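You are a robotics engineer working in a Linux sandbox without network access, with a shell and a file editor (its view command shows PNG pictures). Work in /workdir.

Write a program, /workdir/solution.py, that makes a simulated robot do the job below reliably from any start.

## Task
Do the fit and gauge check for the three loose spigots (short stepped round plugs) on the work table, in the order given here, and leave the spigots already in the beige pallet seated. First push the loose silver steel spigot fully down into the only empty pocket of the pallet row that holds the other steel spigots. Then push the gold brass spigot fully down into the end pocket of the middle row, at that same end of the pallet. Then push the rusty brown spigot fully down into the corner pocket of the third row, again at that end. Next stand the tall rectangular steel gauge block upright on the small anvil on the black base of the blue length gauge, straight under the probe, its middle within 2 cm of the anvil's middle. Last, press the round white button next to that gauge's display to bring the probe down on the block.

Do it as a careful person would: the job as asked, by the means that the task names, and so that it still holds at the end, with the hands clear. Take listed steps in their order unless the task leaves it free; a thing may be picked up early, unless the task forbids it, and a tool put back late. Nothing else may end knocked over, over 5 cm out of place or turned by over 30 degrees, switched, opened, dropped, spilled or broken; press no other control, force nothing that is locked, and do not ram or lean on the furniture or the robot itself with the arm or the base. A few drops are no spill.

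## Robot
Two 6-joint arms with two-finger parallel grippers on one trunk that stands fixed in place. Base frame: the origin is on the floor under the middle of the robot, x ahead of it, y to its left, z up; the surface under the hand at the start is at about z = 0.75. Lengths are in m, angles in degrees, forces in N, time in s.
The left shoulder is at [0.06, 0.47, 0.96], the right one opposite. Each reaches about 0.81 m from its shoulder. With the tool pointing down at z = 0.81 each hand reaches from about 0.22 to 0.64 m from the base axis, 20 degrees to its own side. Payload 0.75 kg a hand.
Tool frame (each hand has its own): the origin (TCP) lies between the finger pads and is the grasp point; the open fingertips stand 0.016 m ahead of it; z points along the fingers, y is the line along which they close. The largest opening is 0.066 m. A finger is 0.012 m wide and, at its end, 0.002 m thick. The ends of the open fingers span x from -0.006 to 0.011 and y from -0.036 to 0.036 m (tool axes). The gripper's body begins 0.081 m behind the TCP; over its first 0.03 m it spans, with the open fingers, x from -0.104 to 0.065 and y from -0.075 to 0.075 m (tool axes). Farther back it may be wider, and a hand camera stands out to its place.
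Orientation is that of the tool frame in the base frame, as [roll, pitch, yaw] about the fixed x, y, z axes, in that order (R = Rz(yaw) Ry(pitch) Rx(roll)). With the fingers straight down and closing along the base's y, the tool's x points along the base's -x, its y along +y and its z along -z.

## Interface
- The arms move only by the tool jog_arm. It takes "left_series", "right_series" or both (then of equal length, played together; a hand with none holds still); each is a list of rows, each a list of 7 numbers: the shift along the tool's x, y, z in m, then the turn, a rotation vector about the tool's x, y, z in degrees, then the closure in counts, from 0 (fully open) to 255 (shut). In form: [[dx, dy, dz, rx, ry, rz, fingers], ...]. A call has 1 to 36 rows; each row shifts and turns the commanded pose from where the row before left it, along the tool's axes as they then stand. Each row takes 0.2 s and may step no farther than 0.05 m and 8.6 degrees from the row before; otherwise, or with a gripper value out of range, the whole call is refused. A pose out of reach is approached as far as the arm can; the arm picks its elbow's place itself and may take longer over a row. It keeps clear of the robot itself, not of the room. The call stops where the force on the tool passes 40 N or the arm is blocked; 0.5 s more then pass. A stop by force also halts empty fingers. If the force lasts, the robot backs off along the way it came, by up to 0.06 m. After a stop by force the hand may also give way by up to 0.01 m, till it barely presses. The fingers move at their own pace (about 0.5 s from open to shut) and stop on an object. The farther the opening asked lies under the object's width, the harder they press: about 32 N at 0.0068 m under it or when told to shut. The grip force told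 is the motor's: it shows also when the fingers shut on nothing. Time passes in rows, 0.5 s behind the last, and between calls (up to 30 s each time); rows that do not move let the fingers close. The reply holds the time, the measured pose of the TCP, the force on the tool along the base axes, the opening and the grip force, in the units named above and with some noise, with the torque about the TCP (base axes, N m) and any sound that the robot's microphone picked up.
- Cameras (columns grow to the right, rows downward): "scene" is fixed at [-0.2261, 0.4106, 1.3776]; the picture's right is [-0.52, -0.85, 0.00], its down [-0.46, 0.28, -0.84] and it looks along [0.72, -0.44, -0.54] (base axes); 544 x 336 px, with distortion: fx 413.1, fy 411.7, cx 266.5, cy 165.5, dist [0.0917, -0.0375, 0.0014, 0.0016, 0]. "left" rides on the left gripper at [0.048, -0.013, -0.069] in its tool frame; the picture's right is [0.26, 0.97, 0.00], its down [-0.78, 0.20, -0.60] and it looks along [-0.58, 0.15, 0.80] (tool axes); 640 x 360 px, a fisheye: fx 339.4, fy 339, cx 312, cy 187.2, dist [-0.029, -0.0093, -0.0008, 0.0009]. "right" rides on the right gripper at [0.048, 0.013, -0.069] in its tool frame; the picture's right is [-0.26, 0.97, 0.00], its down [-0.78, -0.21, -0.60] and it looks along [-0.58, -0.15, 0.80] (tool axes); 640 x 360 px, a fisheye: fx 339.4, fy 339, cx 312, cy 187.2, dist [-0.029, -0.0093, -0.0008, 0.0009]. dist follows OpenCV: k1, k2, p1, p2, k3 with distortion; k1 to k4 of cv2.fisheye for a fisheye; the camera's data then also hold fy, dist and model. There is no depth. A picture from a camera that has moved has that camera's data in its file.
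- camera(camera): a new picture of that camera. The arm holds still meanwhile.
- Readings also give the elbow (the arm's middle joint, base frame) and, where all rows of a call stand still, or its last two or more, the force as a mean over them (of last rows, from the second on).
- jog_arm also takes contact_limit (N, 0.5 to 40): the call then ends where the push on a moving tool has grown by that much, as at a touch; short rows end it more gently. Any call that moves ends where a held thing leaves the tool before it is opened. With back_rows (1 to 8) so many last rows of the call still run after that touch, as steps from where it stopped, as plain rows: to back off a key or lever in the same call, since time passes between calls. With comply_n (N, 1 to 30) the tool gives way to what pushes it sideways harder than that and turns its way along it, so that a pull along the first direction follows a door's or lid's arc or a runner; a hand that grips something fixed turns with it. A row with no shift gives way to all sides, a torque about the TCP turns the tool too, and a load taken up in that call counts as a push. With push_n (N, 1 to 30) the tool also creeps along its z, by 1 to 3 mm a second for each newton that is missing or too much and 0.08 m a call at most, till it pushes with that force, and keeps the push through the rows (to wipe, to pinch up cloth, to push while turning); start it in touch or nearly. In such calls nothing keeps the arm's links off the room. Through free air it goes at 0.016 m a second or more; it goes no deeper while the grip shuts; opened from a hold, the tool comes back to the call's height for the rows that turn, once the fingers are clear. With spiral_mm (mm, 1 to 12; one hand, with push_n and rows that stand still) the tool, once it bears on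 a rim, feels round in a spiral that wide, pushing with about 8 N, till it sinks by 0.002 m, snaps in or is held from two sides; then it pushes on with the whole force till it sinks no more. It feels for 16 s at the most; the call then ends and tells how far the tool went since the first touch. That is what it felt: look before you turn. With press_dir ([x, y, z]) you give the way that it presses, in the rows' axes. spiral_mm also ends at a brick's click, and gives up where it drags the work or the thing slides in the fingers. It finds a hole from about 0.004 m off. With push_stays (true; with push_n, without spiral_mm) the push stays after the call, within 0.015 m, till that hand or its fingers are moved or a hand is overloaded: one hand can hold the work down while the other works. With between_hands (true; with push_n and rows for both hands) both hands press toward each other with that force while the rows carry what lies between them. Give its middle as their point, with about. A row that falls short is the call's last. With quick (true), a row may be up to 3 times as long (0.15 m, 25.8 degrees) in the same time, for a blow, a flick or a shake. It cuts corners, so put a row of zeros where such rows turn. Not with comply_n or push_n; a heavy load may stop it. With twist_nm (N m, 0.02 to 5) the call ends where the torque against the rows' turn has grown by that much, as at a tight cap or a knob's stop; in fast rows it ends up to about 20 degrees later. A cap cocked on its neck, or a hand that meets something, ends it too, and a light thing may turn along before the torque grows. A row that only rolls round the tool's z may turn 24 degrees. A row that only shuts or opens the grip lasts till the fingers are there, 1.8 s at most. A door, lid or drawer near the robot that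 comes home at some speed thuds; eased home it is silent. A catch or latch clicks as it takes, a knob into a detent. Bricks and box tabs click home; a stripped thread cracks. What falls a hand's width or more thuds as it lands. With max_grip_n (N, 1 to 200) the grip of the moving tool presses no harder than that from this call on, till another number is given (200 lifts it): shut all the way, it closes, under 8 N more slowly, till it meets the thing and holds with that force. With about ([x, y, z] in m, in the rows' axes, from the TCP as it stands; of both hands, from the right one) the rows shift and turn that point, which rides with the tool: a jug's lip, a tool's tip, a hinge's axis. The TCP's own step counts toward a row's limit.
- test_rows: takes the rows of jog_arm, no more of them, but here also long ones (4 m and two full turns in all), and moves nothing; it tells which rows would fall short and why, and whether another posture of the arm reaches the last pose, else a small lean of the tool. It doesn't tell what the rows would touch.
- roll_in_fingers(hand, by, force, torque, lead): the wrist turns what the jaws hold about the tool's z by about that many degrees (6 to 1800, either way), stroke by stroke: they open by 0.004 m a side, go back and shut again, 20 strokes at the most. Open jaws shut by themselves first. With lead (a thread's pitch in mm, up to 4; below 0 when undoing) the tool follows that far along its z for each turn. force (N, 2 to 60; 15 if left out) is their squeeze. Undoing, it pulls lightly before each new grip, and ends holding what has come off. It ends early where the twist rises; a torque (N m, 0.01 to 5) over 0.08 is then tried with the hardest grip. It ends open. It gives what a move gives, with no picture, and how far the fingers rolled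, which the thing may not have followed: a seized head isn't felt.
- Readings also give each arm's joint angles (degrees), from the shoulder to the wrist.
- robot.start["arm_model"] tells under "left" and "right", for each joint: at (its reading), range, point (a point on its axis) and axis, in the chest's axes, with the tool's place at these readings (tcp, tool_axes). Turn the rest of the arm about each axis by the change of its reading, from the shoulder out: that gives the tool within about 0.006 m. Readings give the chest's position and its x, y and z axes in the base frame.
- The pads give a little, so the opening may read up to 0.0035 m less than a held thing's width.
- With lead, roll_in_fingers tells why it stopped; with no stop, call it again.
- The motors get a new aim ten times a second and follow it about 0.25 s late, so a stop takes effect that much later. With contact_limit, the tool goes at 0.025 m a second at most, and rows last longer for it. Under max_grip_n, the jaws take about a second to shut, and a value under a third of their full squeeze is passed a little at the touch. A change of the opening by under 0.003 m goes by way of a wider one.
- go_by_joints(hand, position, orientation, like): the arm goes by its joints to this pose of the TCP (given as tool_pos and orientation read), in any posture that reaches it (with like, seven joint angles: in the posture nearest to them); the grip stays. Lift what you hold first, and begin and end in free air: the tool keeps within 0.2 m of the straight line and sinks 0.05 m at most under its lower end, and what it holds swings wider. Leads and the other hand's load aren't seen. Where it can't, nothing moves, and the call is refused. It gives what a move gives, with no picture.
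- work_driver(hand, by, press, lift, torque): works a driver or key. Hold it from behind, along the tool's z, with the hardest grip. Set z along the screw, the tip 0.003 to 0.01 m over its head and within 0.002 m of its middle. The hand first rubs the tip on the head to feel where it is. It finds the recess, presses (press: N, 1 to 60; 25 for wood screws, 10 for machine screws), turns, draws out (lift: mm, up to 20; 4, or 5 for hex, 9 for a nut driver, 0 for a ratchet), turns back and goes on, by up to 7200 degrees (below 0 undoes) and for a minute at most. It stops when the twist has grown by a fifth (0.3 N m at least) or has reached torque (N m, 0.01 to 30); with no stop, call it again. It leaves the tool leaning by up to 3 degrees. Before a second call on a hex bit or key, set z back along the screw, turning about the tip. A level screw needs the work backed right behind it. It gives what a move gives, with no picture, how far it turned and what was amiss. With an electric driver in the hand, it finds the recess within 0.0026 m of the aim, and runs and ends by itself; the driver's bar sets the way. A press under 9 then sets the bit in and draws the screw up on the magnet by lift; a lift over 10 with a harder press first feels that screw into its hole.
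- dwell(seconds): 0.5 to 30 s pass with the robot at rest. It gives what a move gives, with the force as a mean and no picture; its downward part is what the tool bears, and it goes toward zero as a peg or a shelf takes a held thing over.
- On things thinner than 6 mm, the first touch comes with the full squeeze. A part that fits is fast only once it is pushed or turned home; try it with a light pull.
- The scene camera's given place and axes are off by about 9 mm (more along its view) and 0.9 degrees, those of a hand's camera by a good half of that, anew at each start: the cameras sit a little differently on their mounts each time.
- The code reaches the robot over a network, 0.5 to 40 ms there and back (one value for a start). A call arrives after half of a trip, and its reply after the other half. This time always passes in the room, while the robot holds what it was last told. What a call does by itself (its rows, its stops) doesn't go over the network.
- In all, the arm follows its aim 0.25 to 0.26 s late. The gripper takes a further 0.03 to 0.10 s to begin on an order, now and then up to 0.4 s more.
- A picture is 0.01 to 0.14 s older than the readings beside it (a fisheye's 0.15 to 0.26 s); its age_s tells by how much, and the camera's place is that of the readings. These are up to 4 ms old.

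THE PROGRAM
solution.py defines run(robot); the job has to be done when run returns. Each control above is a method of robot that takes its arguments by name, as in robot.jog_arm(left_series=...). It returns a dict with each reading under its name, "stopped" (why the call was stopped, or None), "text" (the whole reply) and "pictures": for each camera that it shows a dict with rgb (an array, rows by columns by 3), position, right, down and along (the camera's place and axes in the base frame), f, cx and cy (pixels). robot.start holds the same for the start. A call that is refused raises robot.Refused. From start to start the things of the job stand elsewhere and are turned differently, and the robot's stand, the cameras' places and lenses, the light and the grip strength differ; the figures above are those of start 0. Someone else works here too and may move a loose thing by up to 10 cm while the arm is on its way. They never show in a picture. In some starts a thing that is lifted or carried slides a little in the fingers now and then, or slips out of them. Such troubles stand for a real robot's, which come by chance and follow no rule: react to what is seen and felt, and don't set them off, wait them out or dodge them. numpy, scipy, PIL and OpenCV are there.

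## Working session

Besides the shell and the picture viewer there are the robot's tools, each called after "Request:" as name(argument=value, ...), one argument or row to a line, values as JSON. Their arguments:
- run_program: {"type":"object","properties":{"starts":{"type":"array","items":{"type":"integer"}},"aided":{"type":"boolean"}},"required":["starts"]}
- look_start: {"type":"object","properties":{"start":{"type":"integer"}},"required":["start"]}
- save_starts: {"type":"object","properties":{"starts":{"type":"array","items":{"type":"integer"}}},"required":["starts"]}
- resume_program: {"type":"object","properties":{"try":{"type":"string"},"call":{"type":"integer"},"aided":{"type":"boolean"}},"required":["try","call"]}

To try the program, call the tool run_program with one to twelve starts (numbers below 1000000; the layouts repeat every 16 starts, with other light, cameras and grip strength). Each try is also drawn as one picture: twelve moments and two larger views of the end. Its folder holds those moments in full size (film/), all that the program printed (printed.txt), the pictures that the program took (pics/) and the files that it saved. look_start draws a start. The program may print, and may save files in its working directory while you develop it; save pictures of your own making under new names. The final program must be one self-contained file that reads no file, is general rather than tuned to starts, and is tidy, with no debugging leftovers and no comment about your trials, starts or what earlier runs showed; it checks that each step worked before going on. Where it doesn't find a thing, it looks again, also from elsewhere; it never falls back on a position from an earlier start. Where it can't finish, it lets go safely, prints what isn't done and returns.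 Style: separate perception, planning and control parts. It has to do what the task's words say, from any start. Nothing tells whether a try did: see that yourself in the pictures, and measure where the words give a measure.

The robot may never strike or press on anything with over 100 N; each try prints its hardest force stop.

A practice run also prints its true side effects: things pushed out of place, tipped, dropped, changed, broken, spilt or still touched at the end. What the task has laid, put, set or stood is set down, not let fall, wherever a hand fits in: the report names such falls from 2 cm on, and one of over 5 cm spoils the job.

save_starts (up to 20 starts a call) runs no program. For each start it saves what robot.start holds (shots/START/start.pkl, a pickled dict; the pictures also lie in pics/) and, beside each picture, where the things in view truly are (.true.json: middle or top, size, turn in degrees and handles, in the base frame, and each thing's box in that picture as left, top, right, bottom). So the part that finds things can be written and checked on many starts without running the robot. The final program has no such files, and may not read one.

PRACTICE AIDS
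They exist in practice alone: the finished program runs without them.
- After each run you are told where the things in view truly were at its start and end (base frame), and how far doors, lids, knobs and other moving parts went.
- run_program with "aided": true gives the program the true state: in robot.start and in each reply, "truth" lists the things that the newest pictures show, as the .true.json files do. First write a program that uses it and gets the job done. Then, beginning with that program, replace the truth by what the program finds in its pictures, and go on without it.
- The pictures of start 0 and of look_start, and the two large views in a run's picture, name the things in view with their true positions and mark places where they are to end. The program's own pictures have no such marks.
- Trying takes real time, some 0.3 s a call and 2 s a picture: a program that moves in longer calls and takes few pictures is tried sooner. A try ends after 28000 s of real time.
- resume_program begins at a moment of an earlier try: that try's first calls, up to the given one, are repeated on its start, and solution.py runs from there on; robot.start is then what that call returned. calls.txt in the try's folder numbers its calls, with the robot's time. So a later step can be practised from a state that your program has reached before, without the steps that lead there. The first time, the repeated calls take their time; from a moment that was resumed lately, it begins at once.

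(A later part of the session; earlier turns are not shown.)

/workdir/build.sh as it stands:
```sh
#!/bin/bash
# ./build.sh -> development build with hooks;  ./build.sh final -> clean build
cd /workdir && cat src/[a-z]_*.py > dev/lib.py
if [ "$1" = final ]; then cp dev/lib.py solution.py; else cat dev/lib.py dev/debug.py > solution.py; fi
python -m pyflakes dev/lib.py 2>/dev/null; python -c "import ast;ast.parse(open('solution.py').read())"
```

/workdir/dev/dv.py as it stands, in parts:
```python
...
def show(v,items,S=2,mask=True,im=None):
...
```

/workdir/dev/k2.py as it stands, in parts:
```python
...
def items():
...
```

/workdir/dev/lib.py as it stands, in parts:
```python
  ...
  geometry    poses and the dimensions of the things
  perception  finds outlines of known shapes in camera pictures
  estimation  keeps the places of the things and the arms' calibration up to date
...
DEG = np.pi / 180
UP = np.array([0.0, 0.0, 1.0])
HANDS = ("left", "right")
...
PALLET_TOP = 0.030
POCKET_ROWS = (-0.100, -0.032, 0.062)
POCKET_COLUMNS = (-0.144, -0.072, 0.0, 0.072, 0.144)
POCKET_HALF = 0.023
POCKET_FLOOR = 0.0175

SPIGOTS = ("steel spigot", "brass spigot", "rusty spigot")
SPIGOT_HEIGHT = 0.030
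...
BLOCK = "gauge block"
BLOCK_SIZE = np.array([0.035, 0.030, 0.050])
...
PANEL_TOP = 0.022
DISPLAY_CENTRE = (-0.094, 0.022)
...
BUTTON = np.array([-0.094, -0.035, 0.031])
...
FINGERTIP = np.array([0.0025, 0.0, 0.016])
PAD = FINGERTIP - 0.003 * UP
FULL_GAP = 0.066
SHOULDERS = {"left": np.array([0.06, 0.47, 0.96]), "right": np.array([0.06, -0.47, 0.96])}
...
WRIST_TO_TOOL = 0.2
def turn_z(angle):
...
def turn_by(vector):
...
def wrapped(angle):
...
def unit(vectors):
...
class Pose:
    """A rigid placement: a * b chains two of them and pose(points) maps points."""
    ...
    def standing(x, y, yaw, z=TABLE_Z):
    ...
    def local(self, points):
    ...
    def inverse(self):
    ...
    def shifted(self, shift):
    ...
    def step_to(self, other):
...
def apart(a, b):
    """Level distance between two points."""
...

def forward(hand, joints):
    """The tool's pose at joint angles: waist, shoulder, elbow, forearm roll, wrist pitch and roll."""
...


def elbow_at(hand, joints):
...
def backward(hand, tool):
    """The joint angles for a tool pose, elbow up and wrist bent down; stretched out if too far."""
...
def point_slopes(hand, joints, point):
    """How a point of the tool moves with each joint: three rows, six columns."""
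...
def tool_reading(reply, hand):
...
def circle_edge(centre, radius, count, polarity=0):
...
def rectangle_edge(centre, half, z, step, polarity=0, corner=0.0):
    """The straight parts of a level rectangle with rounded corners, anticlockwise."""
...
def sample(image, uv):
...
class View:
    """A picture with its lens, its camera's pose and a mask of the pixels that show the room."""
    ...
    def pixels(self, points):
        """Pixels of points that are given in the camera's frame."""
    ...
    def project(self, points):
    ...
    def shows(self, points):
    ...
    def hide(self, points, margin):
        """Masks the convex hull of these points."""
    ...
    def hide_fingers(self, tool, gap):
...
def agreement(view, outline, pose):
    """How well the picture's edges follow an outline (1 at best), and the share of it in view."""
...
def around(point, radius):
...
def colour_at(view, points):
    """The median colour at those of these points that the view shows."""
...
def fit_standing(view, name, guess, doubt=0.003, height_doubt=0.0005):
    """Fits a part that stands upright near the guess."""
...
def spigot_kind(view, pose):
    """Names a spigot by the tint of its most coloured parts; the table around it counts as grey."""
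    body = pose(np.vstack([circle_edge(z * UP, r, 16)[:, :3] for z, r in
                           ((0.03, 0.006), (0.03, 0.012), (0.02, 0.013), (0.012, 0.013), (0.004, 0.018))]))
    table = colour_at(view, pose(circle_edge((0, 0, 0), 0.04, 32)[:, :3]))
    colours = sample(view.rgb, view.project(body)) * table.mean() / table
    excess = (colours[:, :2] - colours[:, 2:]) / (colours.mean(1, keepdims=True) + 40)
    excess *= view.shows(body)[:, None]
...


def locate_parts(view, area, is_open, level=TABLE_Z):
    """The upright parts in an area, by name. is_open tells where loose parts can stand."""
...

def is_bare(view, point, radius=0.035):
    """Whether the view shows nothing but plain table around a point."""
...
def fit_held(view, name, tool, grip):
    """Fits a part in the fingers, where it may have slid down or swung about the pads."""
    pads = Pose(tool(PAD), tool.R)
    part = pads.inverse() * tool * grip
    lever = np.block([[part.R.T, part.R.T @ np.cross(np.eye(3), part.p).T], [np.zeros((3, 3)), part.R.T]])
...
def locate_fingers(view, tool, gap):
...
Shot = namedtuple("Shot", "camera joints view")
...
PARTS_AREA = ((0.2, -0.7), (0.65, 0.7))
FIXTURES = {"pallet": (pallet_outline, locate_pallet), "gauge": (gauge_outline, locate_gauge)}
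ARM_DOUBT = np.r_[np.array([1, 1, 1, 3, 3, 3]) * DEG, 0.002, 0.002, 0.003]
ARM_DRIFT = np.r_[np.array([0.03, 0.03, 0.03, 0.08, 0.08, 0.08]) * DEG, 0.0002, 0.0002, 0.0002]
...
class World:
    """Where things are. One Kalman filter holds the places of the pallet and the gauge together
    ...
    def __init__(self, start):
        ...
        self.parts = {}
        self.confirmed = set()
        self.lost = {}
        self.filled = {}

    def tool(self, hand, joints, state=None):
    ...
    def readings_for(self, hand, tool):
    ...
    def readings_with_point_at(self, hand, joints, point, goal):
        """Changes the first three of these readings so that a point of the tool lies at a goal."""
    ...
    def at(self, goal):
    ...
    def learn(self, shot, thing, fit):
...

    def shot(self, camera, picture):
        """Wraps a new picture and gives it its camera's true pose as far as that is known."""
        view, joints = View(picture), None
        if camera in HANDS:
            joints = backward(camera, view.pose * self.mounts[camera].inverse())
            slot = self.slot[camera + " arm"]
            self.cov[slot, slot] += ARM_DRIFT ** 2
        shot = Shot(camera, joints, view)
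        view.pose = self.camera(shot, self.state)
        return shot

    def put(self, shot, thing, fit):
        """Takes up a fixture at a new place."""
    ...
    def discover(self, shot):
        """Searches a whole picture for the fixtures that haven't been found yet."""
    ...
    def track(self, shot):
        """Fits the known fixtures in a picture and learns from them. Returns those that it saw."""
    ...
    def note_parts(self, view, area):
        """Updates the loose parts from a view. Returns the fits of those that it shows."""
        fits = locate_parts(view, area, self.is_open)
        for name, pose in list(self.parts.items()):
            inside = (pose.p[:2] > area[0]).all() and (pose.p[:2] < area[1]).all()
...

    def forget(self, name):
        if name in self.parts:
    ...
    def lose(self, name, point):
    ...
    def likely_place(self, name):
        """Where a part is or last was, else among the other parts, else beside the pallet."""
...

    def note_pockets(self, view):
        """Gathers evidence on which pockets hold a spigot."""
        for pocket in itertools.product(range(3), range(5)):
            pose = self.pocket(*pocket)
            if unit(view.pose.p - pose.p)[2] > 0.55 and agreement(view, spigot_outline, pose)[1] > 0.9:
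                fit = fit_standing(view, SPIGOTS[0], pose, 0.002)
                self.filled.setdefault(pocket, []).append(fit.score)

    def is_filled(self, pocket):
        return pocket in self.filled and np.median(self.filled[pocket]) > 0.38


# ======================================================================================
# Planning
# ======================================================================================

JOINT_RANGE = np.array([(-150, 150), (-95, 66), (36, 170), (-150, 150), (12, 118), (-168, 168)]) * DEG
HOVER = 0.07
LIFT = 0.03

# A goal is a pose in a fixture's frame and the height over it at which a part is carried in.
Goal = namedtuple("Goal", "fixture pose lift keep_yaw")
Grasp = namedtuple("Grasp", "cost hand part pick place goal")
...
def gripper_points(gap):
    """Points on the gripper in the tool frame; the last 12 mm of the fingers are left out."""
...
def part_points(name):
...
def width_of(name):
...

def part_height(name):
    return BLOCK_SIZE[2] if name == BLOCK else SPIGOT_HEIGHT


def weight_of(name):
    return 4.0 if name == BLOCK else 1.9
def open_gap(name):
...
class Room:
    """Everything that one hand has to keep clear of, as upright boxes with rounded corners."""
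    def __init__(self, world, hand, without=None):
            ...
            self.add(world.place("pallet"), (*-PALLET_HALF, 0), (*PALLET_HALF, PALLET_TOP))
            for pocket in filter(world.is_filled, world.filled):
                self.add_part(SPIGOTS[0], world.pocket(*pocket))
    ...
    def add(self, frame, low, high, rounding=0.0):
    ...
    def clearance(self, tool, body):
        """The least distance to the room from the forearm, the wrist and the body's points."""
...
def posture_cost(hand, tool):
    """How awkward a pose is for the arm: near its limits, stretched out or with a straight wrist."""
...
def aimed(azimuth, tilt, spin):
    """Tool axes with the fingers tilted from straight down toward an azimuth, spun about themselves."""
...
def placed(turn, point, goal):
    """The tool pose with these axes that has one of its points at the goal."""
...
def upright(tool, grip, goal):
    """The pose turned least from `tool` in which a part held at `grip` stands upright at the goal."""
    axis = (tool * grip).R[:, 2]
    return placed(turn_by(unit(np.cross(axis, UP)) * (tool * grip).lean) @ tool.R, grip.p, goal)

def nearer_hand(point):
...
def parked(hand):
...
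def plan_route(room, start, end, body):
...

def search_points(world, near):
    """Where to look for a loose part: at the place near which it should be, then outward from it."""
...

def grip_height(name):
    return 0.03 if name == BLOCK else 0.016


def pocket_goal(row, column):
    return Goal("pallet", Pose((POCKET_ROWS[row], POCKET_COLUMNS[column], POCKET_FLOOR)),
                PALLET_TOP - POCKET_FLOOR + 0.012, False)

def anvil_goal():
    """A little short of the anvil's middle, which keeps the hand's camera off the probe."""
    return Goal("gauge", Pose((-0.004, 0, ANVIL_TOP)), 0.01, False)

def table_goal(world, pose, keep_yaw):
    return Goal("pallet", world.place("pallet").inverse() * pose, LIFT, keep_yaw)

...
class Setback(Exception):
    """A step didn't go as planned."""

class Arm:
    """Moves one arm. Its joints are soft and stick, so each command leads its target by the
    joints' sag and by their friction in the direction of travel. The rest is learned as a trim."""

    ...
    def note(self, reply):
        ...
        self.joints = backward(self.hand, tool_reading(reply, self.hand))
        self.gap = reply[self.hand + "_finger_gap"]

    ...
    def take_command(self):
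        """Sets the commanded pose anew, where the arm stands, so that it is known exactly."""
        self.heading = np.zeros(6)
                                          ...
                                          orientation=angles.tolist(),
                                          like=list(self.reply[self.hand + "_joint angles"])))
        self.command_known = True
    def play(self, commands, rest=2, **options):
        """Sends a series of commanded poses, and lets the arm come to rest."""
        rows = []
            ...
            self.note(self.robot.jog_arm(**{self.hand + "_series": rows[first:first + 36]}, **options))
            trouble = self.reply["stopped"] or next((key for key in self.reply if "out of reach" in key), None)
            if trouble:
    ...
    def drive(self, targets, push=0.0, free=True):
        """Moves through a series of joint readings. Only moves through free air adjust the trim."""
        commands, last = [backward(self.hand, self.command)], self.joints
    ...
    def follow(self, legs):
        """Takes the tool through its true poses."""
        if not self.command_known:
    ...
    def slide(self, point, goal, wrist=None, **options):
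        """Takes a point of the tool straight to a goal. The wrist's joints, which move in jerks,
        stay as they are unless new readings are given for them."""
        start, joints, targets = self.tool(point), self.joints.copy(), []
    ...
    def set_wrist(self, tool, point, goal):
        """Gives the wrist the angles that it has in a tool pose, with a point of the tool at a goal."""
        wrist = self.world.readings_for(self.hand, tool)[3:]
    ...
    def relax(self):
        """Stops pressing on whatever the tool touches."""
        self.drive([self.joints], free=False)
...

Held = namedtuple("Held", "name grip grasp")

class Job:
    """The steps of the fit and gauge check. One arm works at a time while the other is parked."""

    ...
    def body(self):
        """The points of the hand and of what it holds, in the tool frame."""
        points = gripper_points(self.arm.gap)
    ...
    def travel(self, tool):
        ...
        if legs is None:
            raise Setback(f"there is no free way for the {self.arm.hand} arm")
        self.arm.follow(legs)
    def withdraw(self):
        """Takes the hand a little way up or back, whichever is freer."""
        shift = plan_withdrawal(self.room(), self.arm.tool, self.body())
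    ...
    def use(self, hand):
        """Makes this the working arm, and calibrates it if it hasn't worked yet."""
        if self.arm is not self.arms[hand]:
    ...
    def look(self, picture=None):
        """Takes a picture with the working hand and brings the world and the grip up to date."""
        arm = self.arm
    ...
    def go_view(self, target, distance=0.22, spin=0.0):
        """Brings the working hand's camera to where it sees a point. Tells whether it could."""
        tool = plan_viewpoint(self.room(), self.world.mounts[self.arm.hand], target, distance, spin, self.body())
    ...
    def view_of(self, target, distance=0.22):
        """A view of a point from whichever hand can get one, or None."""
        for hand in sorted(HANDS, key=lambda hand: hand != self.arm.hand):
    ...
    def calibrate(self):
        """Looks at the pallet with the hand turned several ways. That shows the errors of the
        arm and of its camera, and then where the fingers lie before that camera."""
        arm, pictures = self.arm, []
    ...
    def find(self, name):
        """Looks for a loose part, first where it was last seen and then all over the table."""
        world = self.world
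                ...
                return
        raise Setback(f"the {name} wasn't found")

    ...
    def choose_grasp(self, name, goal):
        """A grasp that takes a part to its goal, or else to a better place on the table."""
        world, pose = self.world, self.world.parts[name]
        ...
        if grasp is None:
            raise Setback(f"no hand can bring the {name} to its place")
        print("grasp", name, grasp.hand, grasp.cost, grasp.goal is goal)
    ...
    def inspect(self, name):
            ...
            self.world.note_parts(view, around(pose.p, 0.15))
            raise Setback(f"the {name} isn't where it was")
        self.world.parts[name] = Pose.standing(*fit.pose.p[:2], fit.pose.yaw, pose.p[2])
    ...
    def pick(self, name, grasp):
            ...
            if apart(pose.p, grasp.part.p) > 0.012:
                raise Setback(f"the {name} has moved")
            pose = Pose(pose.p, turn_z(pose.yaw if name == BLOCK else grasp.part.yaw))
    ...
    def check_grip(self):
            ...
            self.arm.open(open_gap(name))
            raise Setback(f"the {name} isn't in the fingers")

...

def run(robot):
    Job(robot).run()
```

```bash
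cd /workdir && cp -r src src_v1 && python - <<'E'
import re
def sub(path, old, new, count=1):
    s=open(path).read(); assert old in s, (path, old); open(path,'w').write(s.replace(old,new,count))
P='src/b_perception.py'
sub(P,'''    """Names a spigot by the tint of its most coloured parts; the table around it counts as grey."""''',
'''    """Names a spigot by the tint of its most coloured parts; most of the picture counts as grey."""''')
sub(P,'''    table = colour_at(view, pose(circle_edge((0, 0, 0), 0.04, 32)[:, :3]))
    colours = sample(view.rgb, view.project(body)) * table.mean() / table
''','''    pixels = view.rgb[::6, ::6][view.free[::6, ::6] > 0.5] + 5
    colours = sample(view.rgb, view.project(body)) / np.median(pixels / pixels.mean(1, keepdims=True), 0)
''')
sub(P,'''def is_bare(view''','''def pocket_evidence(view, pocket):
    """About 1 if a pocket shows the outline and the tint of a steel spigot, about 0.2 if it is
    empty; None if the view doesn't show it well."""
    if unit(view.pose.p - pocket.p)[2] < 0.55 or agreement(view, spigot_outline, pocket)[1] < 0.8:
        return None
    body = np.vstack([circle_edge(z * UP, r, 12)[:, :3] for z, r in
                      ((0.03, 0.005), (0.03, 0.01), (0.02, 0.008), (0.01, 0.008))])
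    rim = rectangle_edge((0, 0), (0.029, 0.029), POCKET_DEPTH, 0.006)[:, :3]
    contrast = np.log(colour_at(view, pocket(body)) / colour_at(view, pocket(rim)))
    return fit_standing(view, SPIGOTS[0], pocket, 0.002).score + 6 * abs(contrast[2] - contrast[0])


def shows_length(view, gauge):
    """Whether the display's second digit differs from the zeros on either side of it; None if
    the digits can't be made out."""
    y, x = np.meshgrid(np.arange(0.031, 0.005, -0.0004), np.arange(0.0076, -0.0077, -0.0004))
    points = gauge(np.dstack([x + DISPLAY_CENTRE[0], y + DISPLAY_CENTRE[1], np.full_like(x, PANEL_TOP)]))
    if not view.shows(points.reshape(-1, 3)).all():
        return None
    digits = sample(view.rgb, view.project(points)).mean(2)
    likeness = cv2.matchTemplate(digits, digits[5:-5, 42:58], cv2.TM_CCOEFF_NORMED).max(0)
    first, second = likeness[5:12].max(), likeness[22:29].max()
    return None if first < 0.8 else bool(second < first - 0.1)


def is_bare(view''')
sub(P,'''    """Fits a part in the fingers, where it may have slid down or swung about the pads."""
''','''    """Fits a part in the fingers, where it may have slid down or swung about the pads."""
    grip = clamped(name, grip)
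''')
A='src/a_head.py'
sub(A,'''POCKET_FLOOR = 0.0175
''','''POCKET_DEPTH = 0.0125
POCKET_FLOOR = PALLET_TOP - POCKET_DEPTH
''')
sub(A,'''def forward(hand, joints):''','''def aligning(a, b):
    """The least turn that takes one unit vector onto another."""
    return turn_by(unit(np.cross(a, b)) * np.arccos(np.clip(np.dot(a, b), -1, 1)))


def part_height(name):
    return BLOCK_SIZE[2] if name == BLOCK else SPIGOT_HEIGHT


def grip_height(name):
    return 0.03 if name == BLOCK else 0.016


def clamped(name, grip):
    """A part's pose in the tool frame once the jaws have centred it and squared it up."""
    k = np.abs(grip.R[1]).argmax()
    side = grip.R[:, k] if name == BLOCK else unit(np.eye(3)[1] - grip.R[1, 2] * grip.R[:, 2])
    turn = aligning(side, np.sign(side[1]) * np.eye(3)[1]) @ grip.R
    return Pose(grip(grip_height(name) * UP) * (1, 0, 1) - grip_height(name) * turn[:, 2], turn)


def forward(hand, joints):''')
C='src/c_estimation.py'
sub(C,'''    def shot(self, camera, picture):
        """Wraps a new picture and gives it its camera's true pose as far as that is known."""
        view, joints = View(picture), None
        if camera in HANDS:
            joints = backward(camera, view.pose * self.mounts[camera].inverse())
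            slot = self.slot[camera + " arm"]
            self.cov[slot, slot] += ARM_DRIFT ** 2
        shot = Shot(camera, joints, view)
        view.pose = self.camera(shot, self.state)
        return shot
''','''    def shot(self, camera, picture, joints=None):
        """Wraps a new picture and gives it its camera's true pose as far as that is known."""
        if camera in HANDS:
            slot = self.slot[camera + " arm"]
            self.cov[slot, slot] += ARM_DRIFT ** 2
        shot = Shot(camera, joints, View(picture))
        shot.view.pose = self.camera(shot, self.state)
        return shot
''')
s=open(C).read()
s=s[:s.index('    def note_pockets')]+'''    def note_pockets(self, view):
        """Gathers evidence on which pockets hold a spigot."""
        for pocket in POCKETS:
            evidence = pocket_evidence(view, self.pocket(*pocket))
            if evidence is not None:
                self.evidence.setdefault(pocket, []).append(evidence)

    def fullness(self, pocket):
        """Above zero if a pocket seems to hold a spigot, below zero if not, zero if it wasn't seen."""
        return float(np.clip(np.median(self.evidence.get(pocket, [0.5])) - 0.5, -0.3, 0.3))

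    def steel_row(self):
        """The pockets of the outer row that holds the steel spigots, the emptiest one first."""
        rows = [[pocket for pocket in POCKETS if pocket[0] == row] for row in (0, len(POCKET_ROWS) - 1)]
        return sorted(max(rows, key=lambda row: sum(max(self.fullness(pocket), 0) for pocket in row)),
                      key=self.fullness)
'''
s=s.replace('''        self.filled = {}
''','''        self.evidence = {}
        self.filled = set()
''').replace('''ARM_DOUBT =''','''POCKETS = list(itertools.product(range(len(POCKET_ROWS)), range(len(POCKET_COLUMNS))))
ARM_DOUBT =''',1)
open(C,'w').write(s)
D='src/d_planning.py'
sub(D,'''# A goal is a pose in a fixture's frame and the height over it at which a part is carried in.
Goal = namedtuple("Goal", "fixture pose lift keep_yaw")''','''# A goal is a pose in a fixture's frame, its depth under the rim of a pocket if it lies in one,
# and the height over it at which a part is carried in.
Goal = namedtuple("Goal", "fixture pose depth lift keep_yaw")''')
sub(D,'''def part_height(name):
    return BLOCK_SIZE[2] if name == BLOCK else SPIGOT_HEIGHT


''','')
sub(D,'''def grip_height(name):
    return 0.03 if name == BLOCK else 0.016


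''','')
sub(D,'''            for pocket in filter(world.is_filled, world.filled):''','''            for pocket in sorted(world.filled):''')
sub(D,'''    axis = (tool * grip).R[:, 2]
    return placed(turn_by(unit(np.cross(axis, UP)) * (tool * grip).lean) @ tool.R, grip.p, goal)''','''    return placed(aligning((tool * grip).R[:, 2], UP) @ tool.R, grip.p, goal)''')
sub(D,'''                PALLET_TOP - POCKET_FLOOR + 0.012, False)''','''                POCKET_DEPTH, POCKET_DEPTH + 0.012, False)''')
sub(D,'''ANVIL_TOP)), 0.01, False)''','''ANVIL_TOP)), 0.0, 0.01, False)''')
sub(D,'''.inverse() * pose, LIFT, keep_yaw)''','''.inverse() * pose, 0.0, LIFT, keep_yaw)''')
E
cat > src/e_control.py <<'E'
# ======================================================================================
# Control
# ======================================================================================

STIFFNESS = np.array([150.0, 150.0, 150.0, 40.0, 40.0, 40.0])
LINK_WEIGHTS = np.array([5.1, 7.4, 7.4])
WRIST = np.arange(6) >= 3
SHUT = 255
SLOW = 0.002

Held = namedtuple("Held", "name grip grasp")


class Setback(Exception):
    """A step didn't go as planned."""


class Arm:
    """Moves one arm. Its joints are soft and stick, so each command leads its target by the
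    joints' sag and by their friction in the direction of travel. The rest is learned as a trim."""

    def __init__(self, robot, world, hand):
        self.robot, self.world, self.hand = robot, world, hand
        self.closure, self.weight, self.sounds = 0, 0.0, ""
        self.heading, self.trim = np.zeros(6), np.zeros((2, 6))
        self.note(robot.start)
        self.command, self.command_known = forward(hand, self.joints), False

    @property
    def tool(self):
        return self.world.tool(self.hand, self.joints)

    def note(self, reply):
        self.reply = reply
        self.joints = backward(self.hand, tool_reading(reply, self.hand))
        self.gap = reply[self.hand + "_finger_gap"]
        self.sounds += str(reply.get("heard", ""))

    def call(self, control, **arguments):
        try:
            self.note(control(**arguments))
            trouble = self.reply["stopped"] or next((key for key in self.reply if "out of reach" in key), None)
        except self.robot.Refused as refusal:
            trouble = f"refused: {refusal}"
        if trouble:
            self.command, self.command_known = forward(self.hand, self.joints), False
            raise Setback(f"the {self.hand} arm stopped ({trouble})")

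    def lead(self, joints):
        """How far the command has to lie beyond these joint angles."""
        tool, elbow = forward(self.hand, joints), elbow_at(self.hand, joints)
        masses = np.array([elbow, (elbow + tool(-WRIST_TO_TOOL * UP)) / 2, tool(-0.115 * UP)])
        torque = LINK_WEIGHTS @ (masses - SHOULDERS[self.hand]) @ turn_z(joints[0])[:, 0]
        sag = np.array([0, -0.31 - 0.14 * torque, -0.4, 0, 0, 0]) * DEG
        friction = np.array([0.2, 0.62 + 0.08 * torque, 0.4, 0.28, 0.3, 0.3]) * DEG
        load = self.weight * point_slopes(self.hand, joints, PAD)[2] / STIFFNESS
        trim = (self.trim[0] * (1 - self.heading) + self.trim[1] * (1 + self.heading)) / 2
        return sag + self.heading * friction + load + trim

    def take_command(self):
        """Sets the commanded pose anew, where the arm stands, so that it is known exactly."""
        self.heading = np.zeros(6)
        self.command = forward(self.hand, self.joints + self.lead(self.joints))
        angles = Rotation.from_matrix(self.command.R).as_euler("xyz", degrees=True)
        self.call(self.robot.go_by_joints, hand=self.hand, position=self.command.p.tolist(),
                  orientation=angles.tolist(), like=list(self.reply[self.hand + "_joint angles"]))
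        self.command_known = True

    def play(self, commands, rest=2):
        """Sends a series of commanded poses, and lets the arm come to rest."""
        rows = []
        for command in commands:
            for pose in straight(self.command, command, 0.04, 8 * DEG):
                step = self.command.step_to(pose)
                rows.append([*step[:3].tolist(), *(step[3:] / DEG).tolist(), self.closure])
                self.command = pose
        rows += [[0, 0, 0, 0, 0, 0, self.closure]] * rest
        for first in range(0, len(rows), 36):
            self.call(self.robot.jog_arm, **{self.hand + "_series": rows[first:first + 36]})

    def drive(self, targets, free=True):
        """Moves through a series of joint readings. Only moves through free air adjust the trim."""
        commands, last = [backward(self.hand, self.command)], self.joints
        for target in targets:
            heading = np.sign(target - last) * (np.abs(target - last) > 0.02 * DEG)
            turns_about, self.heading = (heading != self.heading)[:3].any(), heading
            for joints in [last] * int(turns_about) + [target]:
                commands.append(np.where(WRIST & (heading == 0), commands[-1], joints + self.lead(joints)))
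            last = target
        self.play([forward(self.hand, command) for command in commands[1:]])
        if free and self.command_known:
            shortfall = np.clip(last - self.joints, -DEG, DEG)
            self.trim += np.array([self.heading < 0, self.heading > 0]) * shortfall
            self.trim = np.clip(self.trim, -1.5 * DEG, 1.5 * DEG)

    def follow(self, legs):
        """Takes the tool through its true poses."""
        if not self.command_known:
            self.take_command()
        self.drive([self.world.readings_for(self.hand, tool) for leg in legs for tool in leg])

    def slide(self, point, goal, wrist=None, stride=0.008, free=True):
        """Takes a point of the tool straight to a goal. The wrist's joints, which move in jerks,
        stay as they are unless new readings are given for them."""
        start, joints, targets = self.tool(point), self.joints.copy(), []
        wrist = joints[3:].copy() if wrist is None else wrist
        count = int(max(np.linalg.norm(goal - start) / stride, np.abs(wrist - joints[3:]).max() / (3 * DEG))) + 1
        for t in np.linspace(0, 1, count + 1)[1:]:
            joints[3:] = self.joints[3:] + t * (wrist - self.joints[3:])
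            joints = self.world.readings_with_point_at(self.hand, joints, point, start + t * (goal - start))
            targets.append(joints)
        self.drive(targets, free)

    def settle(self, point, goal, tolerance=0.0015):
        for _ in range(3):
            if np.linalg.norm((self.tool(point) - goal) * (1, 1, 0.7)) > tolerance:
                self.slide(point, goal)

    def set_wrist(self, tool, point, goal):
        """Gives the wrist the angles that it has in a tool pose, with a point of the tool at a goal."""
        wrist = self.world.readings_for(self.hand, tool)[3:]
        for _ in range(2):
            if np.abs(wrist - self.joints[3:]).max() > DEG:
                self.slide(point, goal, wrist)

    def bear_down(self, force):
        """Lets the shoulder press the tool down with about this force. In free air the tool sinks
        by about a millimetre for each newton."""
        self.heading[1], self.weight = 1, 0.0
        start = backward(self.hand, self.command)
        end = start.copy()
        lever = -point_slopes(self.hand, self.joints, PAD)[2, 1]
        end[1] = self.joints[1] + self.lead(self.joints)[1] + force * lever / STIFFNESS[1]
        self.play([forward(self.hand, joints) for joints in np.linspace(start, end, 4)[1:]])

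    def relax(self):
        """Stops pressing on whatever the tool touches."""
        self.drive([self.joints], free=False)

    def open(self, gap):
        self.closure = int(np.clip(round(SHUT * (1 - gap / FULL_GAP)), 0, SHUT))
        self.weight = 0.0
        self.play([], rest=3)
        if gap and self.gap < gap - 0.005:
            self.play([], rest=3)


class Job:
    """The steps of the fit and gauge check. One arm works at a time while the other is parked."""

    def __init__(self, robot):
        self.robot, self.world = robot, World(robot.start)
        self.arms = {hand: Arm(robot, self.world, hand) for hand in HANDS}
        self.arm, self.held, self.calibrated = self.arms[HANDS[0]], None, set()
        self.pockets, self.done = {}, []

    # ---- Moving about

    def body(self):
        """The points of the hand and of what it holds, in the tool frame."""
        points = gripper_points(self.arm.gap)
        return np.vstack([points, self.held.grip(part_points(self.held.name))]) if self.held else points

    def room(self, without=None):
        return Room(self.world, self.arm.hand, without)

    def travel(self, tool):
        legs = plan_route(self.room(), self.arm.tool, tool, self.body())
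        if legs is None:
            raise Setback(f"there is no free way for the {self.arm.hand} arm")
        self.arm.follow(legs)

    def withdraw(self):
        """Takes the hand a little way up or back, whichever is freer."""
        shift = plan_withdrawal(self.room(), self.arm.tool, self.body())
        self.arm.slide(PAD, self.arm.tool(PAD) + shift)

    def park(self):
        if np.linalg.norm(self.arm.tool.p - parked(self.arm.hand).p) > 0.03:
            self.travel(parked(self.arm.hand))

    def use(self, hand):
        """Makes this the working arm, and calibrates it if it hasn't worked yet."""
        if self.arm is not self.arms[hand]:
            self.park()
            self.arm = self.arms[hand]
        if hand not in self.calibrated:
            self.calibrate()
        return self.arm

    # ---- Looking

    def picture(self, camera):
        return self.robot.camera(camera=camera)["pictures"][camera]

    def look(self, picture=None):
        """Takes a picture with the working hand and brings the world and the grip up to date."""
        arm = self.arm
        shot = self.world.shot(arm.hand, picture or self.picture(arm.hand), arm.joints)
        shot.view.hide_fingers(arm.tool, arm.gap)
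        if self.held:
            name, grip, _ = self.held
            fit = fit_held(shot.view, name, arm.tool, grip)
            if fit.score > 0.35:
                self.held = self.held._replace(grip=arm.tool.inverse() * fit.pose)
            shot.view.hide((arm.tool * self.held.grip)(part_points(name)), 5)
        self.world.discover(shot)
        if "pallet" in self.world.track(shot) and not self.pockets:
            self.world.note_pockets(shot.view)
        return shot.view

    def look_at_scene(self):
        shot = self.world.shot("scene", self.picture("scene"))
        self.world.track(shot)
        self.world.discover(shot)
        return shot.view

    def go_view(self, target, distance, spin=0.0):
        """Brings the working hand's camera to where it sees a point. Tells whether it could."""
        tool = plan_viewpoint(self.room(), self.world.mounts[self.arm.hand], target, distance, spin, self.body())
        if tool:
            self.travel(tool)
        return tool is not None

    def view_of(self, target, distance=0.22, spin=0.0):
        """A view of a point from whichever hand can get one, or None."""
        for hand in sorted(HANDS, key=lambda hand: hand != self.arm.hand):
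            room, camera = Room(self.world, hand), self.world.mounts[hand]
            if plan_viewpoint(room, camera, target, distance, spin, gripper_points(FULL_GAP)):
                self.use(hand).open(FULL_GAP)
                if self.go_view(target, distance, spin):
                    return self.look()
        return None

    def calibrate(self):
        """Looks at the pallet with the hand turned several ways. That shows the errors of the
        arm and of its camera, and then where the fingers lie before that camera."""
        arm, pictures = self.arm, []
        arm.open(FULL_GAP)
        for target, distance, spin in calibration_views(self.world, arm.hand):
            if self.go_view(target, distance, spin):
                pictures.append(self.picture(arm.hand))
                self.look(pictures[-1])
        if pictures:
            blend = dict(pictures[-1], rgb=np.mean([picture["rgb"] for picture in pictures], 0))
            shot = self.world.shot(arm.hand, blend, arm.joints)
            fit = locate_fingers(shot.view, arm.tool, arm.gap)
            if fit:
                self.world.learn(shot, "fingers", fit)
        self.calibrated.add(arm.hand)

    def find_fixtures(self):
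        """Finds the pallet and the gauge with the scene camera, or else with the hands' cameras."""
        world = self.world
        world.discover(world.shot("scene", self.robot.start["pictures"]["scene"]))
        for self.arm in self.arms.values():
            self.park()
        self.look_at_scene()
        for self.arm in self.arms.values():
            for tool in overview_poses(self.arm.hand):
                if len(world.found) < len(FIXTURES):
                    self.travel(tool)
                    self.look()
            self.park()
        for thing in set(FIXTURES) - world.found:
            raise Setback(f"the {thing} wasn't found")

    def choose_pockets(self):
        """Finds the steel spigots' row and its empty pocket, and from that all three pockets."""
        world = self.world
        for spin in np.array([0, 50, -50]) * DEG:
            doubtful = world.steel_row()[1]
            if world.fullness(doubtful) < 0.1:
                self.view_of(world.pocket(*doubtful).p, 0.2, spin)
        (row, column), *others = world.steel_row()
        if world.fullness(others[-1]) <= 0:
            raise Setback("the row of steel spigots wasn't found")
        end = 0 if POCKET_COLUMNS[column] < 0 else len(POCKET_COLUMNS) - 1
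        world.filled = set(others)
        self.pockets = dict(zip(SPIGOTS, [(row, column), (1, end), (2 - row, end)]))

    def survey(self):
        """Finds everything that the job needs."""
        self.find_fixtures()
        self.use(nearer_hand(self.world.place("pallet").p))
        self.choose_pockets()
        self.world.note_parts(self.look_at_scene(), PARTS_AREA)
        for name in SPIGOTS + (BLOCK,):
            self.find(name)

    def find(self, name):
        """Looks for a loose part, first where it was last seen and then all over the table."""
        world = self.world
        for target in search_points(world, world.likely_place(name)):
            if name not in world.confirmed:
                view = self.view_of(target)
                if view:
                    world.note_parts(view, around(target, 0.2))
        if name not in world.confirmed:
            raise Setback(f"the {name} wasn't found")

    def seen_at(self, name, goal, yaw=0.0, view=None):
        """The pose of a part if it is seen to stand at its goal, else None. Looks from other
        sides too before it gives up."""
        for spin in (None, 0.0, 50 * DEG):
            if spin is not None:
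                view = self.view_of(self.world.at(goal)(0.02 * UP), 0.2, spin)
            if view:
                place = self.world.at(goal)
                fit = fit_standing(view, name, Pose(place.p, turn_z(yaw)), 0.005, 0.003)
                offset = place.local(fit.pose.p)
                if (fit.score > 0.45 and fit.seen > 0.5 and abs(offset[2]) < 0.004
                        and np.hypot(*offset[:2]) < (0.006 if goal.depth else 0.01)):
                    return Pose.standing(*fit.pose.p[:2], fit.pose.yaw, place.p[2])
        return None

    # ---- Picking and placing

    def choose_grasp(self, name, goal):
        """A grasp that takes a part to its goal, or else to a better place on the table."""
        world, pose = self.world, self.world.parts[name]
        grasp = plan_grasp(world, name, pose, goal, self.arm.hand)
        if grasp is None or grasp.cost > (5 if name == BLOCK else 3):
            view = self.view_of(relay_middle(world, pose, goal), 0.3)
            spots = [spot for spot in relay_spots(world, name)
                     if apart(spot, pose.p) < 0.001 or view and is_bare(view, spot)]
            grasp = plan_relay(world, name, goal, spots, self.arm.hand, grasp.cost - 0.7 if grasp else np.inf) or grasp
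        if grasp is None:
            raise Setback(f"no hand can bring the {name} to its place")
        return grasp

    def inspect(self, view, name, grasp):
        """The exact pose of a part that is about to be taken, if it still stands as planned."""
        world, planned = self.world, grasp.part
        pose = world.parts.get(name, planned)
        if name == BLOCK:
            pose = Pose(pose.p, turn_z(np.pi * round((planned.yaw - pose.yaw) / np.pi)) @ pose.R)
        fit = fit_standing(view, name, pose, 0.004, 0.003)
        if fit.score < 0.4 or fit.seen < 0.4:
            world.forget(name)
            world.note_parts(view, around(pose.p, 0.15))
            raise Setback(f"the {name} isn't where it was")
        yaw = fit.pose.yaw if name == BLOCK else planned.yaw
        world.parts[name] = Pose.standing(*fit.pose.p[:2], yaw, pose.p[2])
        if apart(fit.pose.p, planned.p) > 0.012 or abs(wrapped(yaw - planned.yaw)) > 10 * DEG:
            raise Setback(f"the {name} has moved")
        return Pose(fit.pose.p, turn_z(yaw))

    def pick(self, name, grasp):
        """Goes down on a part in stages, with a look at each, grips it and lifts it."""
        arm = self.use(grasp.hand)
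        arm.open(open_gap(name))
        self.travel(grasp.pick.shifted(HOVER * UP))
        view = self.look()
        self.world.note_parts(view, around(grasp.part.p, 0.15))
        for height in (part_height(name) + 0.008 - grip_height(name), 0.0, 0.0):
            pose = self.inspect(view or self.look(), name, grasp)
            tool, view = pose * grasp.part.inverse() * grasp.pick, None
            if height:
                if self.room(name).clearance(tool, self.body()) < 0.001:
                    raise Setback(f"something stands too close to the {name}")
                arm.set_wrist(tool, PAD, tool(PAD) + height * UP)
            arm.settle(PAD, tool(PAD) + height * UP)
        arm.open(0)
        self.held = Held(name, clamped(name, arm.tool.inverse() * pose), grasp)
        self.world.forget(name)
        self.check_grip()
        arm.weight = weight_of(name)
        arm.slide(PAD, arm.tool(PAD) + LIFT * UP)

    def check_grip(self):
        name, grip, _ = self.held
        if not 0.024 < self.arm.gap < width_of(name) + 0.003:
            self.world.lose(name, (self.arm.tool * grip).p)
            self.held = None
            self.arm.open(open_gap(name))
            raise Setback(f"the {name} isn't in the fingers")

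    def held_foot(self):
        """Checks the grip and looks at it; returns the held part's foot in the tool frame."""
        self.check_grip()
        self.look()
        return self.held.grip.p

    def carry(self):
        """Takes the held part over its goal."""
        foot, grasp = self.held_foot(), self.held.grasp
        end = upright(grasp.place, self.held.grip, self.world.at(grasp.goal).p + grasp.goal.lift * UP)
        legs = plan_carry(self.room(), self.arm.tool, end, self.body(), foot, 0.001)
        if legs is None:
            raise Setback(f"there is no free way for the {self.held.name}")
        self.arm.follow(legs)

    def lower(self, tolerance):
        """Stands the held part upright, lines it up on the way down and pushes it home. The joints
        keep their direction all the way, which makes them exact. Tells whether the part is home."""
        arm, grasp = self.arm, self.held.grasp
        goal = grasp.goal

        def over(height):
            return self.world.at(goal).p + height * UP

        foot = self.held_foot()
        if (arm.tool * self.held.grip).lean > 2.5 * DEG or apart(arm.tool(foot), over(0)) > 0.003:
            arm.set_wrist(upright(grasp.place, self.held.grip, over(0)), foot, over(goal.lift))
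            arm.settle(foot, over(goal.lift), 0.003)
        arm.slide(foot, over(goal.depth + 0.007), stride=SLOW)
        foot = self.held_foot()
        arm.slide(foot, over(goal.depth + 0.003), stride=SLOW)
        if apart(arm.tool(foot), over(0)) > tolerance:
            return False
        arm.slide(foot, over(0.0), stride=SLOW, free=False)
        if arm.tool(foot)[2] > over(0.005)[2]:
            return False
        arm.bear_down(8.0 if goal.depth else 3.0)
        foot = self.held_foot()
        return arm.tool(foot)[2] < over(0.0035)[2] and (arm.tool * self.held.grip).lean < 8 * DEG

    def place(self):
        """Brings the held part home and lets go of it. Returns how it is turned there."""
        arm, name, goal = self.arm, self.held.name, self.held.grasp.goal
        self.carry()
        for tolerance in (0.0015, 0.0015, 0.002, 0.002, 0.003):
            if self.lower(tolerance if goal.depth else 2 * tolerance):
                return self.release().yaw
            arm.weight = weight_of(name)
            arm.slide(self.held.grip.p, self.world.at(goal).p + goal.lift * UP)
        raise Setback(f"the {name} doesn't go home")

    def release(self):
        """Lets go of the held part where it rests, and withdraws. Returns the part's pose."""
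        arm, name = self.arm, self.held.name
        pose = arm.tool * self.held.grip
        arm.relax()
        arm.open(open_gap(name))
        self.held = None
        self.world.lose(name, pose.p)
        self.withdraw()
        return pose

    def recover(self):
        """Gets the hand into free air after a setback."""
        try:
            if self.held:
                self.check_grip()
        except Setback as setback:
            print(setback)
        if self.held:
            self.arm.slide(PAD, self.arm.tool(PAD) + 0.01 * UP, free=False)
        elif self.room().clearance(self.arm.tool, self.body()) < 0.03:
            self.withdraw()

    def bring(self, name, goal):
        """Brings a part to its goal, by way of the table if need be, and sees that it is there."""
        world = self.world
        for _ in range(10):
            try:
                if not self.held:
                    self.find(name)
                    self.pick(name, self.choose_grasp(name, goal))
                stop = self.held.grasp.goal
                pose = self.seen_at(name, stop, self.place(), self.look())
                if pose is None:
                    raise Setback(f"the {name} doesn't stand where it was put")
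                world.parts[name] = pose
                world.confirmed.add(name)
                if stop is goal:
                    return
            except Setback as setback:
                print(setback)
                self.recover()
        raise Setback(f"the {name} couldn't be brought to its place")

    # ---- The job

    def press_button(self):
        """Presses the gauge's button with shut fingers, harder until it clicks. Tells whether it did."""
        plan = plan_press(self.world, self.arm.hand)
        if plan is None:
            raise Setback("no hand can reach the button")
        arm, tool = self.use(plan[0]), plan[1]
        arm.open(0)
        self.travel(tool.shifted(0.05 * UP))
        for height in (0.016, 0.008):
            self.look()
            button = self.world.place("gauge")(BUTTON)
            arm.set_wrist(tool, FINGERTIP, button + height * UP)
            arm.settle(FINGERTIP, button + height * UP, 0.002)
        arm.sounds = ""
        try:
            arm.slide(FINGERTIP, button - 0.003 * UP, stride=SLOW, free=False)
            for force in (3.0, 6.0, 9.0, 12.0):
                if "click" not in arm.sounds:
                    arm.bear_down(force)
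        except Setback as setback:
            print(setback)
        arm.slide(FINGERTIP, button + 0.05 * UP)
        return "click" in arm.sounds

    def read_display(self):
        """Whether the display shows a length; None if it can't be read."""
        for spin in np.array([0, 50, -50]) * DEG:
            view = self.view_of(self.world.place("gauge")((*DISPLAY_CENTRE, PANEL_TOP)), 0.19, spin)
            reading = view and shows_length(view, self.world.place("gauge"))
            if reading is not None:
                return reading
        return None

    def measure(self):
        for _ in range(3):
            try:
                clicked, reading = self.press_button(), self.read_display()
                if reading or (clicked and reading is None):
                    return
            except Setback as setback:
                print(setback)
                self.recover()
        raise Setback("the gauge shows no length")

    def work(self):
        self.survey()
        for name, pocket in self.pockets.items():
            self.bring(name, pocket_goal(*pocket))
            self.done.append(name)
        self.bring(BLOCK, anvil_goal())
        self.done.append(BLOCK)
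        self.measure()
        self.done.append("button")

    def run(self):
        try:
            self.work()
        except Setback as setback:
            print("not done:", setback, self.done)
        self.park()


def run(robot):
    Job(robot).run()
E
python - <<'E'
p='/workdir/src/d_planning.py'; s=open(p).read()
s=s.replace('''def search_points(''','''def overview_poses(hand):
    """High poses near the robot from which a hand's camera sweeps its half of the table."""
    inward = -np.sign(SHOULDERS[hand][1])
    return [Pose(SHOULDERS[hand] + turn_z(inward * azimuth * DEG) @ (reach, 0, 0.06),
                 aimed(inward * azimuth * DEG, tilt * DEG, 0))
            for azimuth, reach, tilt in ((0, 0.33, 15), (0, 0.42, 40), (25, 0.45, 40), (45, 0.45, 15), (45, 0.52, 40))]


def search_points(''',1)
open(p,'w').write(s)
p='/workdir/dev/debug.py'; s=open(p).read()
s=s.replace('''def run(robot):
    rec''','''def _trace(owner, name, show):
    g = globals() if owner is None else None
    f = g[name] if g else getattr(owner, name)
    def w(*a, **k):
        r = f(*a, **k)
        try: print(' ', name, show(r, *a, **k))
        except Exception as e: print(' ', name, 'trace error', repr(e))
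        return r
    if g: g[name] = w
    else: setattr(owner, name, w)

def _foot(j):
    if not j.held: return None
    p = j.arm.tool * j.held.grip
    return np.round((p.p - j.world.at(j.held.grasp.goal).p) * 1e3, 1), round(p.lean / DEG, 1)
_trace(None, 'fit_held', lambda r, v, n, t, g: ('%.2f %.2f' % (r.score, r.seen), np.round((t * g).step_to(r.pose) * [1e3, 1e3, 1e3, 57, 57, 57], 1)))
_trace(None, 'locate_fingers', lambda r, *a: r and round(r.score, 2))
_trace(None, 'shows_length', lambda r, *a: r)
_trace(Job, 'held_foot', lambda r, j: _foot(j))
_trace(Job, 'lower', lambda r, j, t: (r, _foot(j)))
_trace(Job, 'choose_pockets', lambda r, j: (j.pockets, {k: np.round(v, 2).tolist() for k, v in sorted(j.world.evidence.items()) if k[0] == 0 or max(v) > .45}))
_trace(Job, 'choose_grasp', lambda r, j, n, g: (n, r.hand, round(r.cost, 2), r.goal is g))
_trace(Job, 'inspect', lambda r, j, v, n, g: np.round((r.p - g.part.p) * 1e3, 1))
_trace(Job, 'seen_at', lambda r, j, n, g, *a: r and np.round(j.world.at(g).local(r.p) * 1e3, 1))
_trace(World, 'note_parts', lambda r, *a: {n[:5]: (round(f.score, 2), *np.round(f.pose.p[:2], 3).tolist()) for n, f in r.items()})
_trace(Arm, 'bear_down', lambda r, a, f: (f, a.reply[a.hand + '_ft_force'], a.tool(FINGERTIP)))
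_recover = Job.recover
def _recover2(self):
    print('SETBACK'); self.picture(self.arm.hand); _recover(self)
Job.recover = _recover2


def run(robot):
    rec''',1)
open(p,'w').write(s)
E
./build.sh && cd dev && python - <<'E'
from lib import *
for h in HANDS:
    for t in overview_poses(h): print(h,t.p.round(2),round(posture_cost(h,t),2),(backward(h,t)/DEG).round())
g=Pose((0.003,0.002,0.03),aimed(0.3,0.4,0).T@turn_z(0.35))
for n in (BLOCK,SPIGOTS[0]): c=clamped(n,g); print(c.p,c.R.round(3))
E
```

```text
left [0.39 0.47 1.02] 0.0 [  0. -15. 115.   0.  65.   0.]
left [0.48 0.47 1.02] 0.0 [  0. -10. 118.   0.  32.   0.]
left [0.47 0.28 1.02] 0.0 [-25.  -5. 112.   0.  32.  -0.]
left [0.38 0.15 1.02] 0.0 [-45.   8.  89.  -0.  68.  -0.]
left [0.43 0.1  1.02] 0.0 [-45.   8.  97.  -0.  35.   0.]
right [ 0.39 -0.47  1.02] 0.0 [  0. -15. 115.   0.  65.   0.]
right [ 0.48 -0.47  1.02] 0.0 [  0. -10. 118.   0.  32.   0.]
right [ 0.47 -0.28  1.02] 0.0 [ 25.  -5. 112.  -0.  32.   0.]
right [ 0.38 -0.15  1.02] 0.0 [45.  8. 89.  0. 68.  0.]
right [ 0.43 -0.1   1.02] 0.0 [45.  8. 97.  0. 35. -0.]
[ 3.00000000e-03 -1.75315608e-19  3.00000000e-02] [[-0.921  0.    -0.389]
 [ 0.     1.     0.   ]
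 [ 0.389 -0.    -0.921]]
[0.003 0.    0.03 ] [[-0.92   0.046 -0.389]
 [ 0.05   0.999  0.   ]
 [ 0.389 -0.019 -0.921]]
```

```bash
cd /workdir && cat > dev/ed.py <<'E'
def sub(path, old, new, count=1):
    path='/workdir/src/'+{'a':'a_head','b':'b_perception','c':'c_estimation','d':'d_planning','e':'e_control'}[path]+'.py'
    s=open(path).read(); assert old in s, (path, old); open(path,'w').write(s.replace(old,new,count))
E
cd dev && python - <<'E'
from ed import sub
sub('e','''        self.world.lose(name, pose.p)
        self.withdraw()
        return pose''','''        self.world.parts[name] = Pose.standing(*pose.p[:2], pose.yaw, pose.p[2])
        self.withdraw()''')
sub('e','''        """Lets go of the held part where it rests, and withdraws. Returns the part's pose."""''','''        """Lets go of the held part where it rests, and withdraws."""''')
sub('e','''                return self.release().yaw
''','''                return self.release()
''')
sub('e','''and lets go of it. Returns how it is turned there."""''','''and lets go of it."""''')
sub('e','''                pose = self.seen_at(name, stop, self.place(), self.look())
                if pose is None:
                    raise Setback(f"the {name} doesn't stand where it was put")
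                world.parts[name] = pose
                world.confirmed.add(name)
                if stop is goal:
                    return
''','''                self.place()
                if not self.seen_at(name, stop, self.look()):
                    raise Setback(f"the {name} doesn't stand where it was put")
                if stop is goal:
                    return world.home.add(name)
''')
sub('e','''    def seen_at(self, name, goal, yaw=0.0, view=None):
        """The pose of a part if it is seen to stand at its goal, else None. Looks from other
        sides too before it gives up."""
        for spin in (None, 0.0, 50 * DEG):
            if spin is not None:
                view = self.view_of(self.world.at(goal)(0.02 * UP), 0.2, spin)
            if view:
                place = self.world.at(goal)
                fit = fit_standing(view, name, Pose(place.p, turn_z(yaw)), 0.005, 0.003)
                offset = place.local(fit.pose.p)
                if (fit.score > 0.45 and fit.seen > 0.5 and abs(offset[2]) < 0.004
                        and np.hypot(*offset[:2]) < (0.006 if goal.depth else 0.01)):
                    return Pose.standing(*fit.pose.p[:2], fit.pose.yaw, place.p[2])
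        return None
''','''    def seen_at(self, name, goal, view=None):
        """Whether a part is seen to stand at its goal, in this view or else from two other sides."""
        if view and self.world.confirm(view, name, goal):
            return True
        for spin in (0.0, 50 * DEG):
            view = self.view_of(self.world.at(goal)(0.02 * UP), 0.2, spin)
            if view and self.world.confirm(view, name, goal):
                return True
        return False
''')
sub('c','''    def forget(self, name):''','''    def confirm(self, view, name, goal):
        """Whether the view shows a part standing at the goal at which it was put."""
        place = self.at(goal)
        fit = fit_standing(view, name, Pose(place.p, self.parts[name].R), 0.005, 0.003)
        if (fit.score < 0.45 or fit.seen < 0.5 or abs(fit.pose.p[2] - place.p[2]) > 0.004
                or apart(fit.pose.p, place.p) > (0.006 if goal.depth else 0.01)):
            return False
        self.parts[name] = Pose.standing(*fit.pose.p[:2], fit.pose.yaw, place.p[2])
        self.confirmed.add(name)
        return True

    def forget(self, name):''')
sub('c','''        fits = locate_parts(view, area, self.is_open)
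''','''        fits = {name: fit for name, fit in locate_parts(view, area, self.is_open).items() if name not in self.home}
''')
sub('c','''        self.confirmed = set()
''','''        self.confirmed = set()
        self.home = set()
''')
p='debug.py'; s=open(p).read()
s=s.replace('''_trace(Job, 'seen_at', lambda r, j, n, g, *a: r and np.round(j.world.at(g).local(r.p) * 1e3, 1))''',
'''def _conf(r, w, v, n, g):
    f = fit_standing(v, n, Pose(w.at(g).p, w.parts[n].R), 0.005, 0.003)
    return r, '%.2f %.2f' % (f.score, f.seen), np.round((f.pose.p - w.at(g).p) * 1e3, 1)
_trace(World, 'confirm', _conf)''')
open(p,'w').write(s)
E
cd .. && ./build.sh
```

```text
(no output)
```

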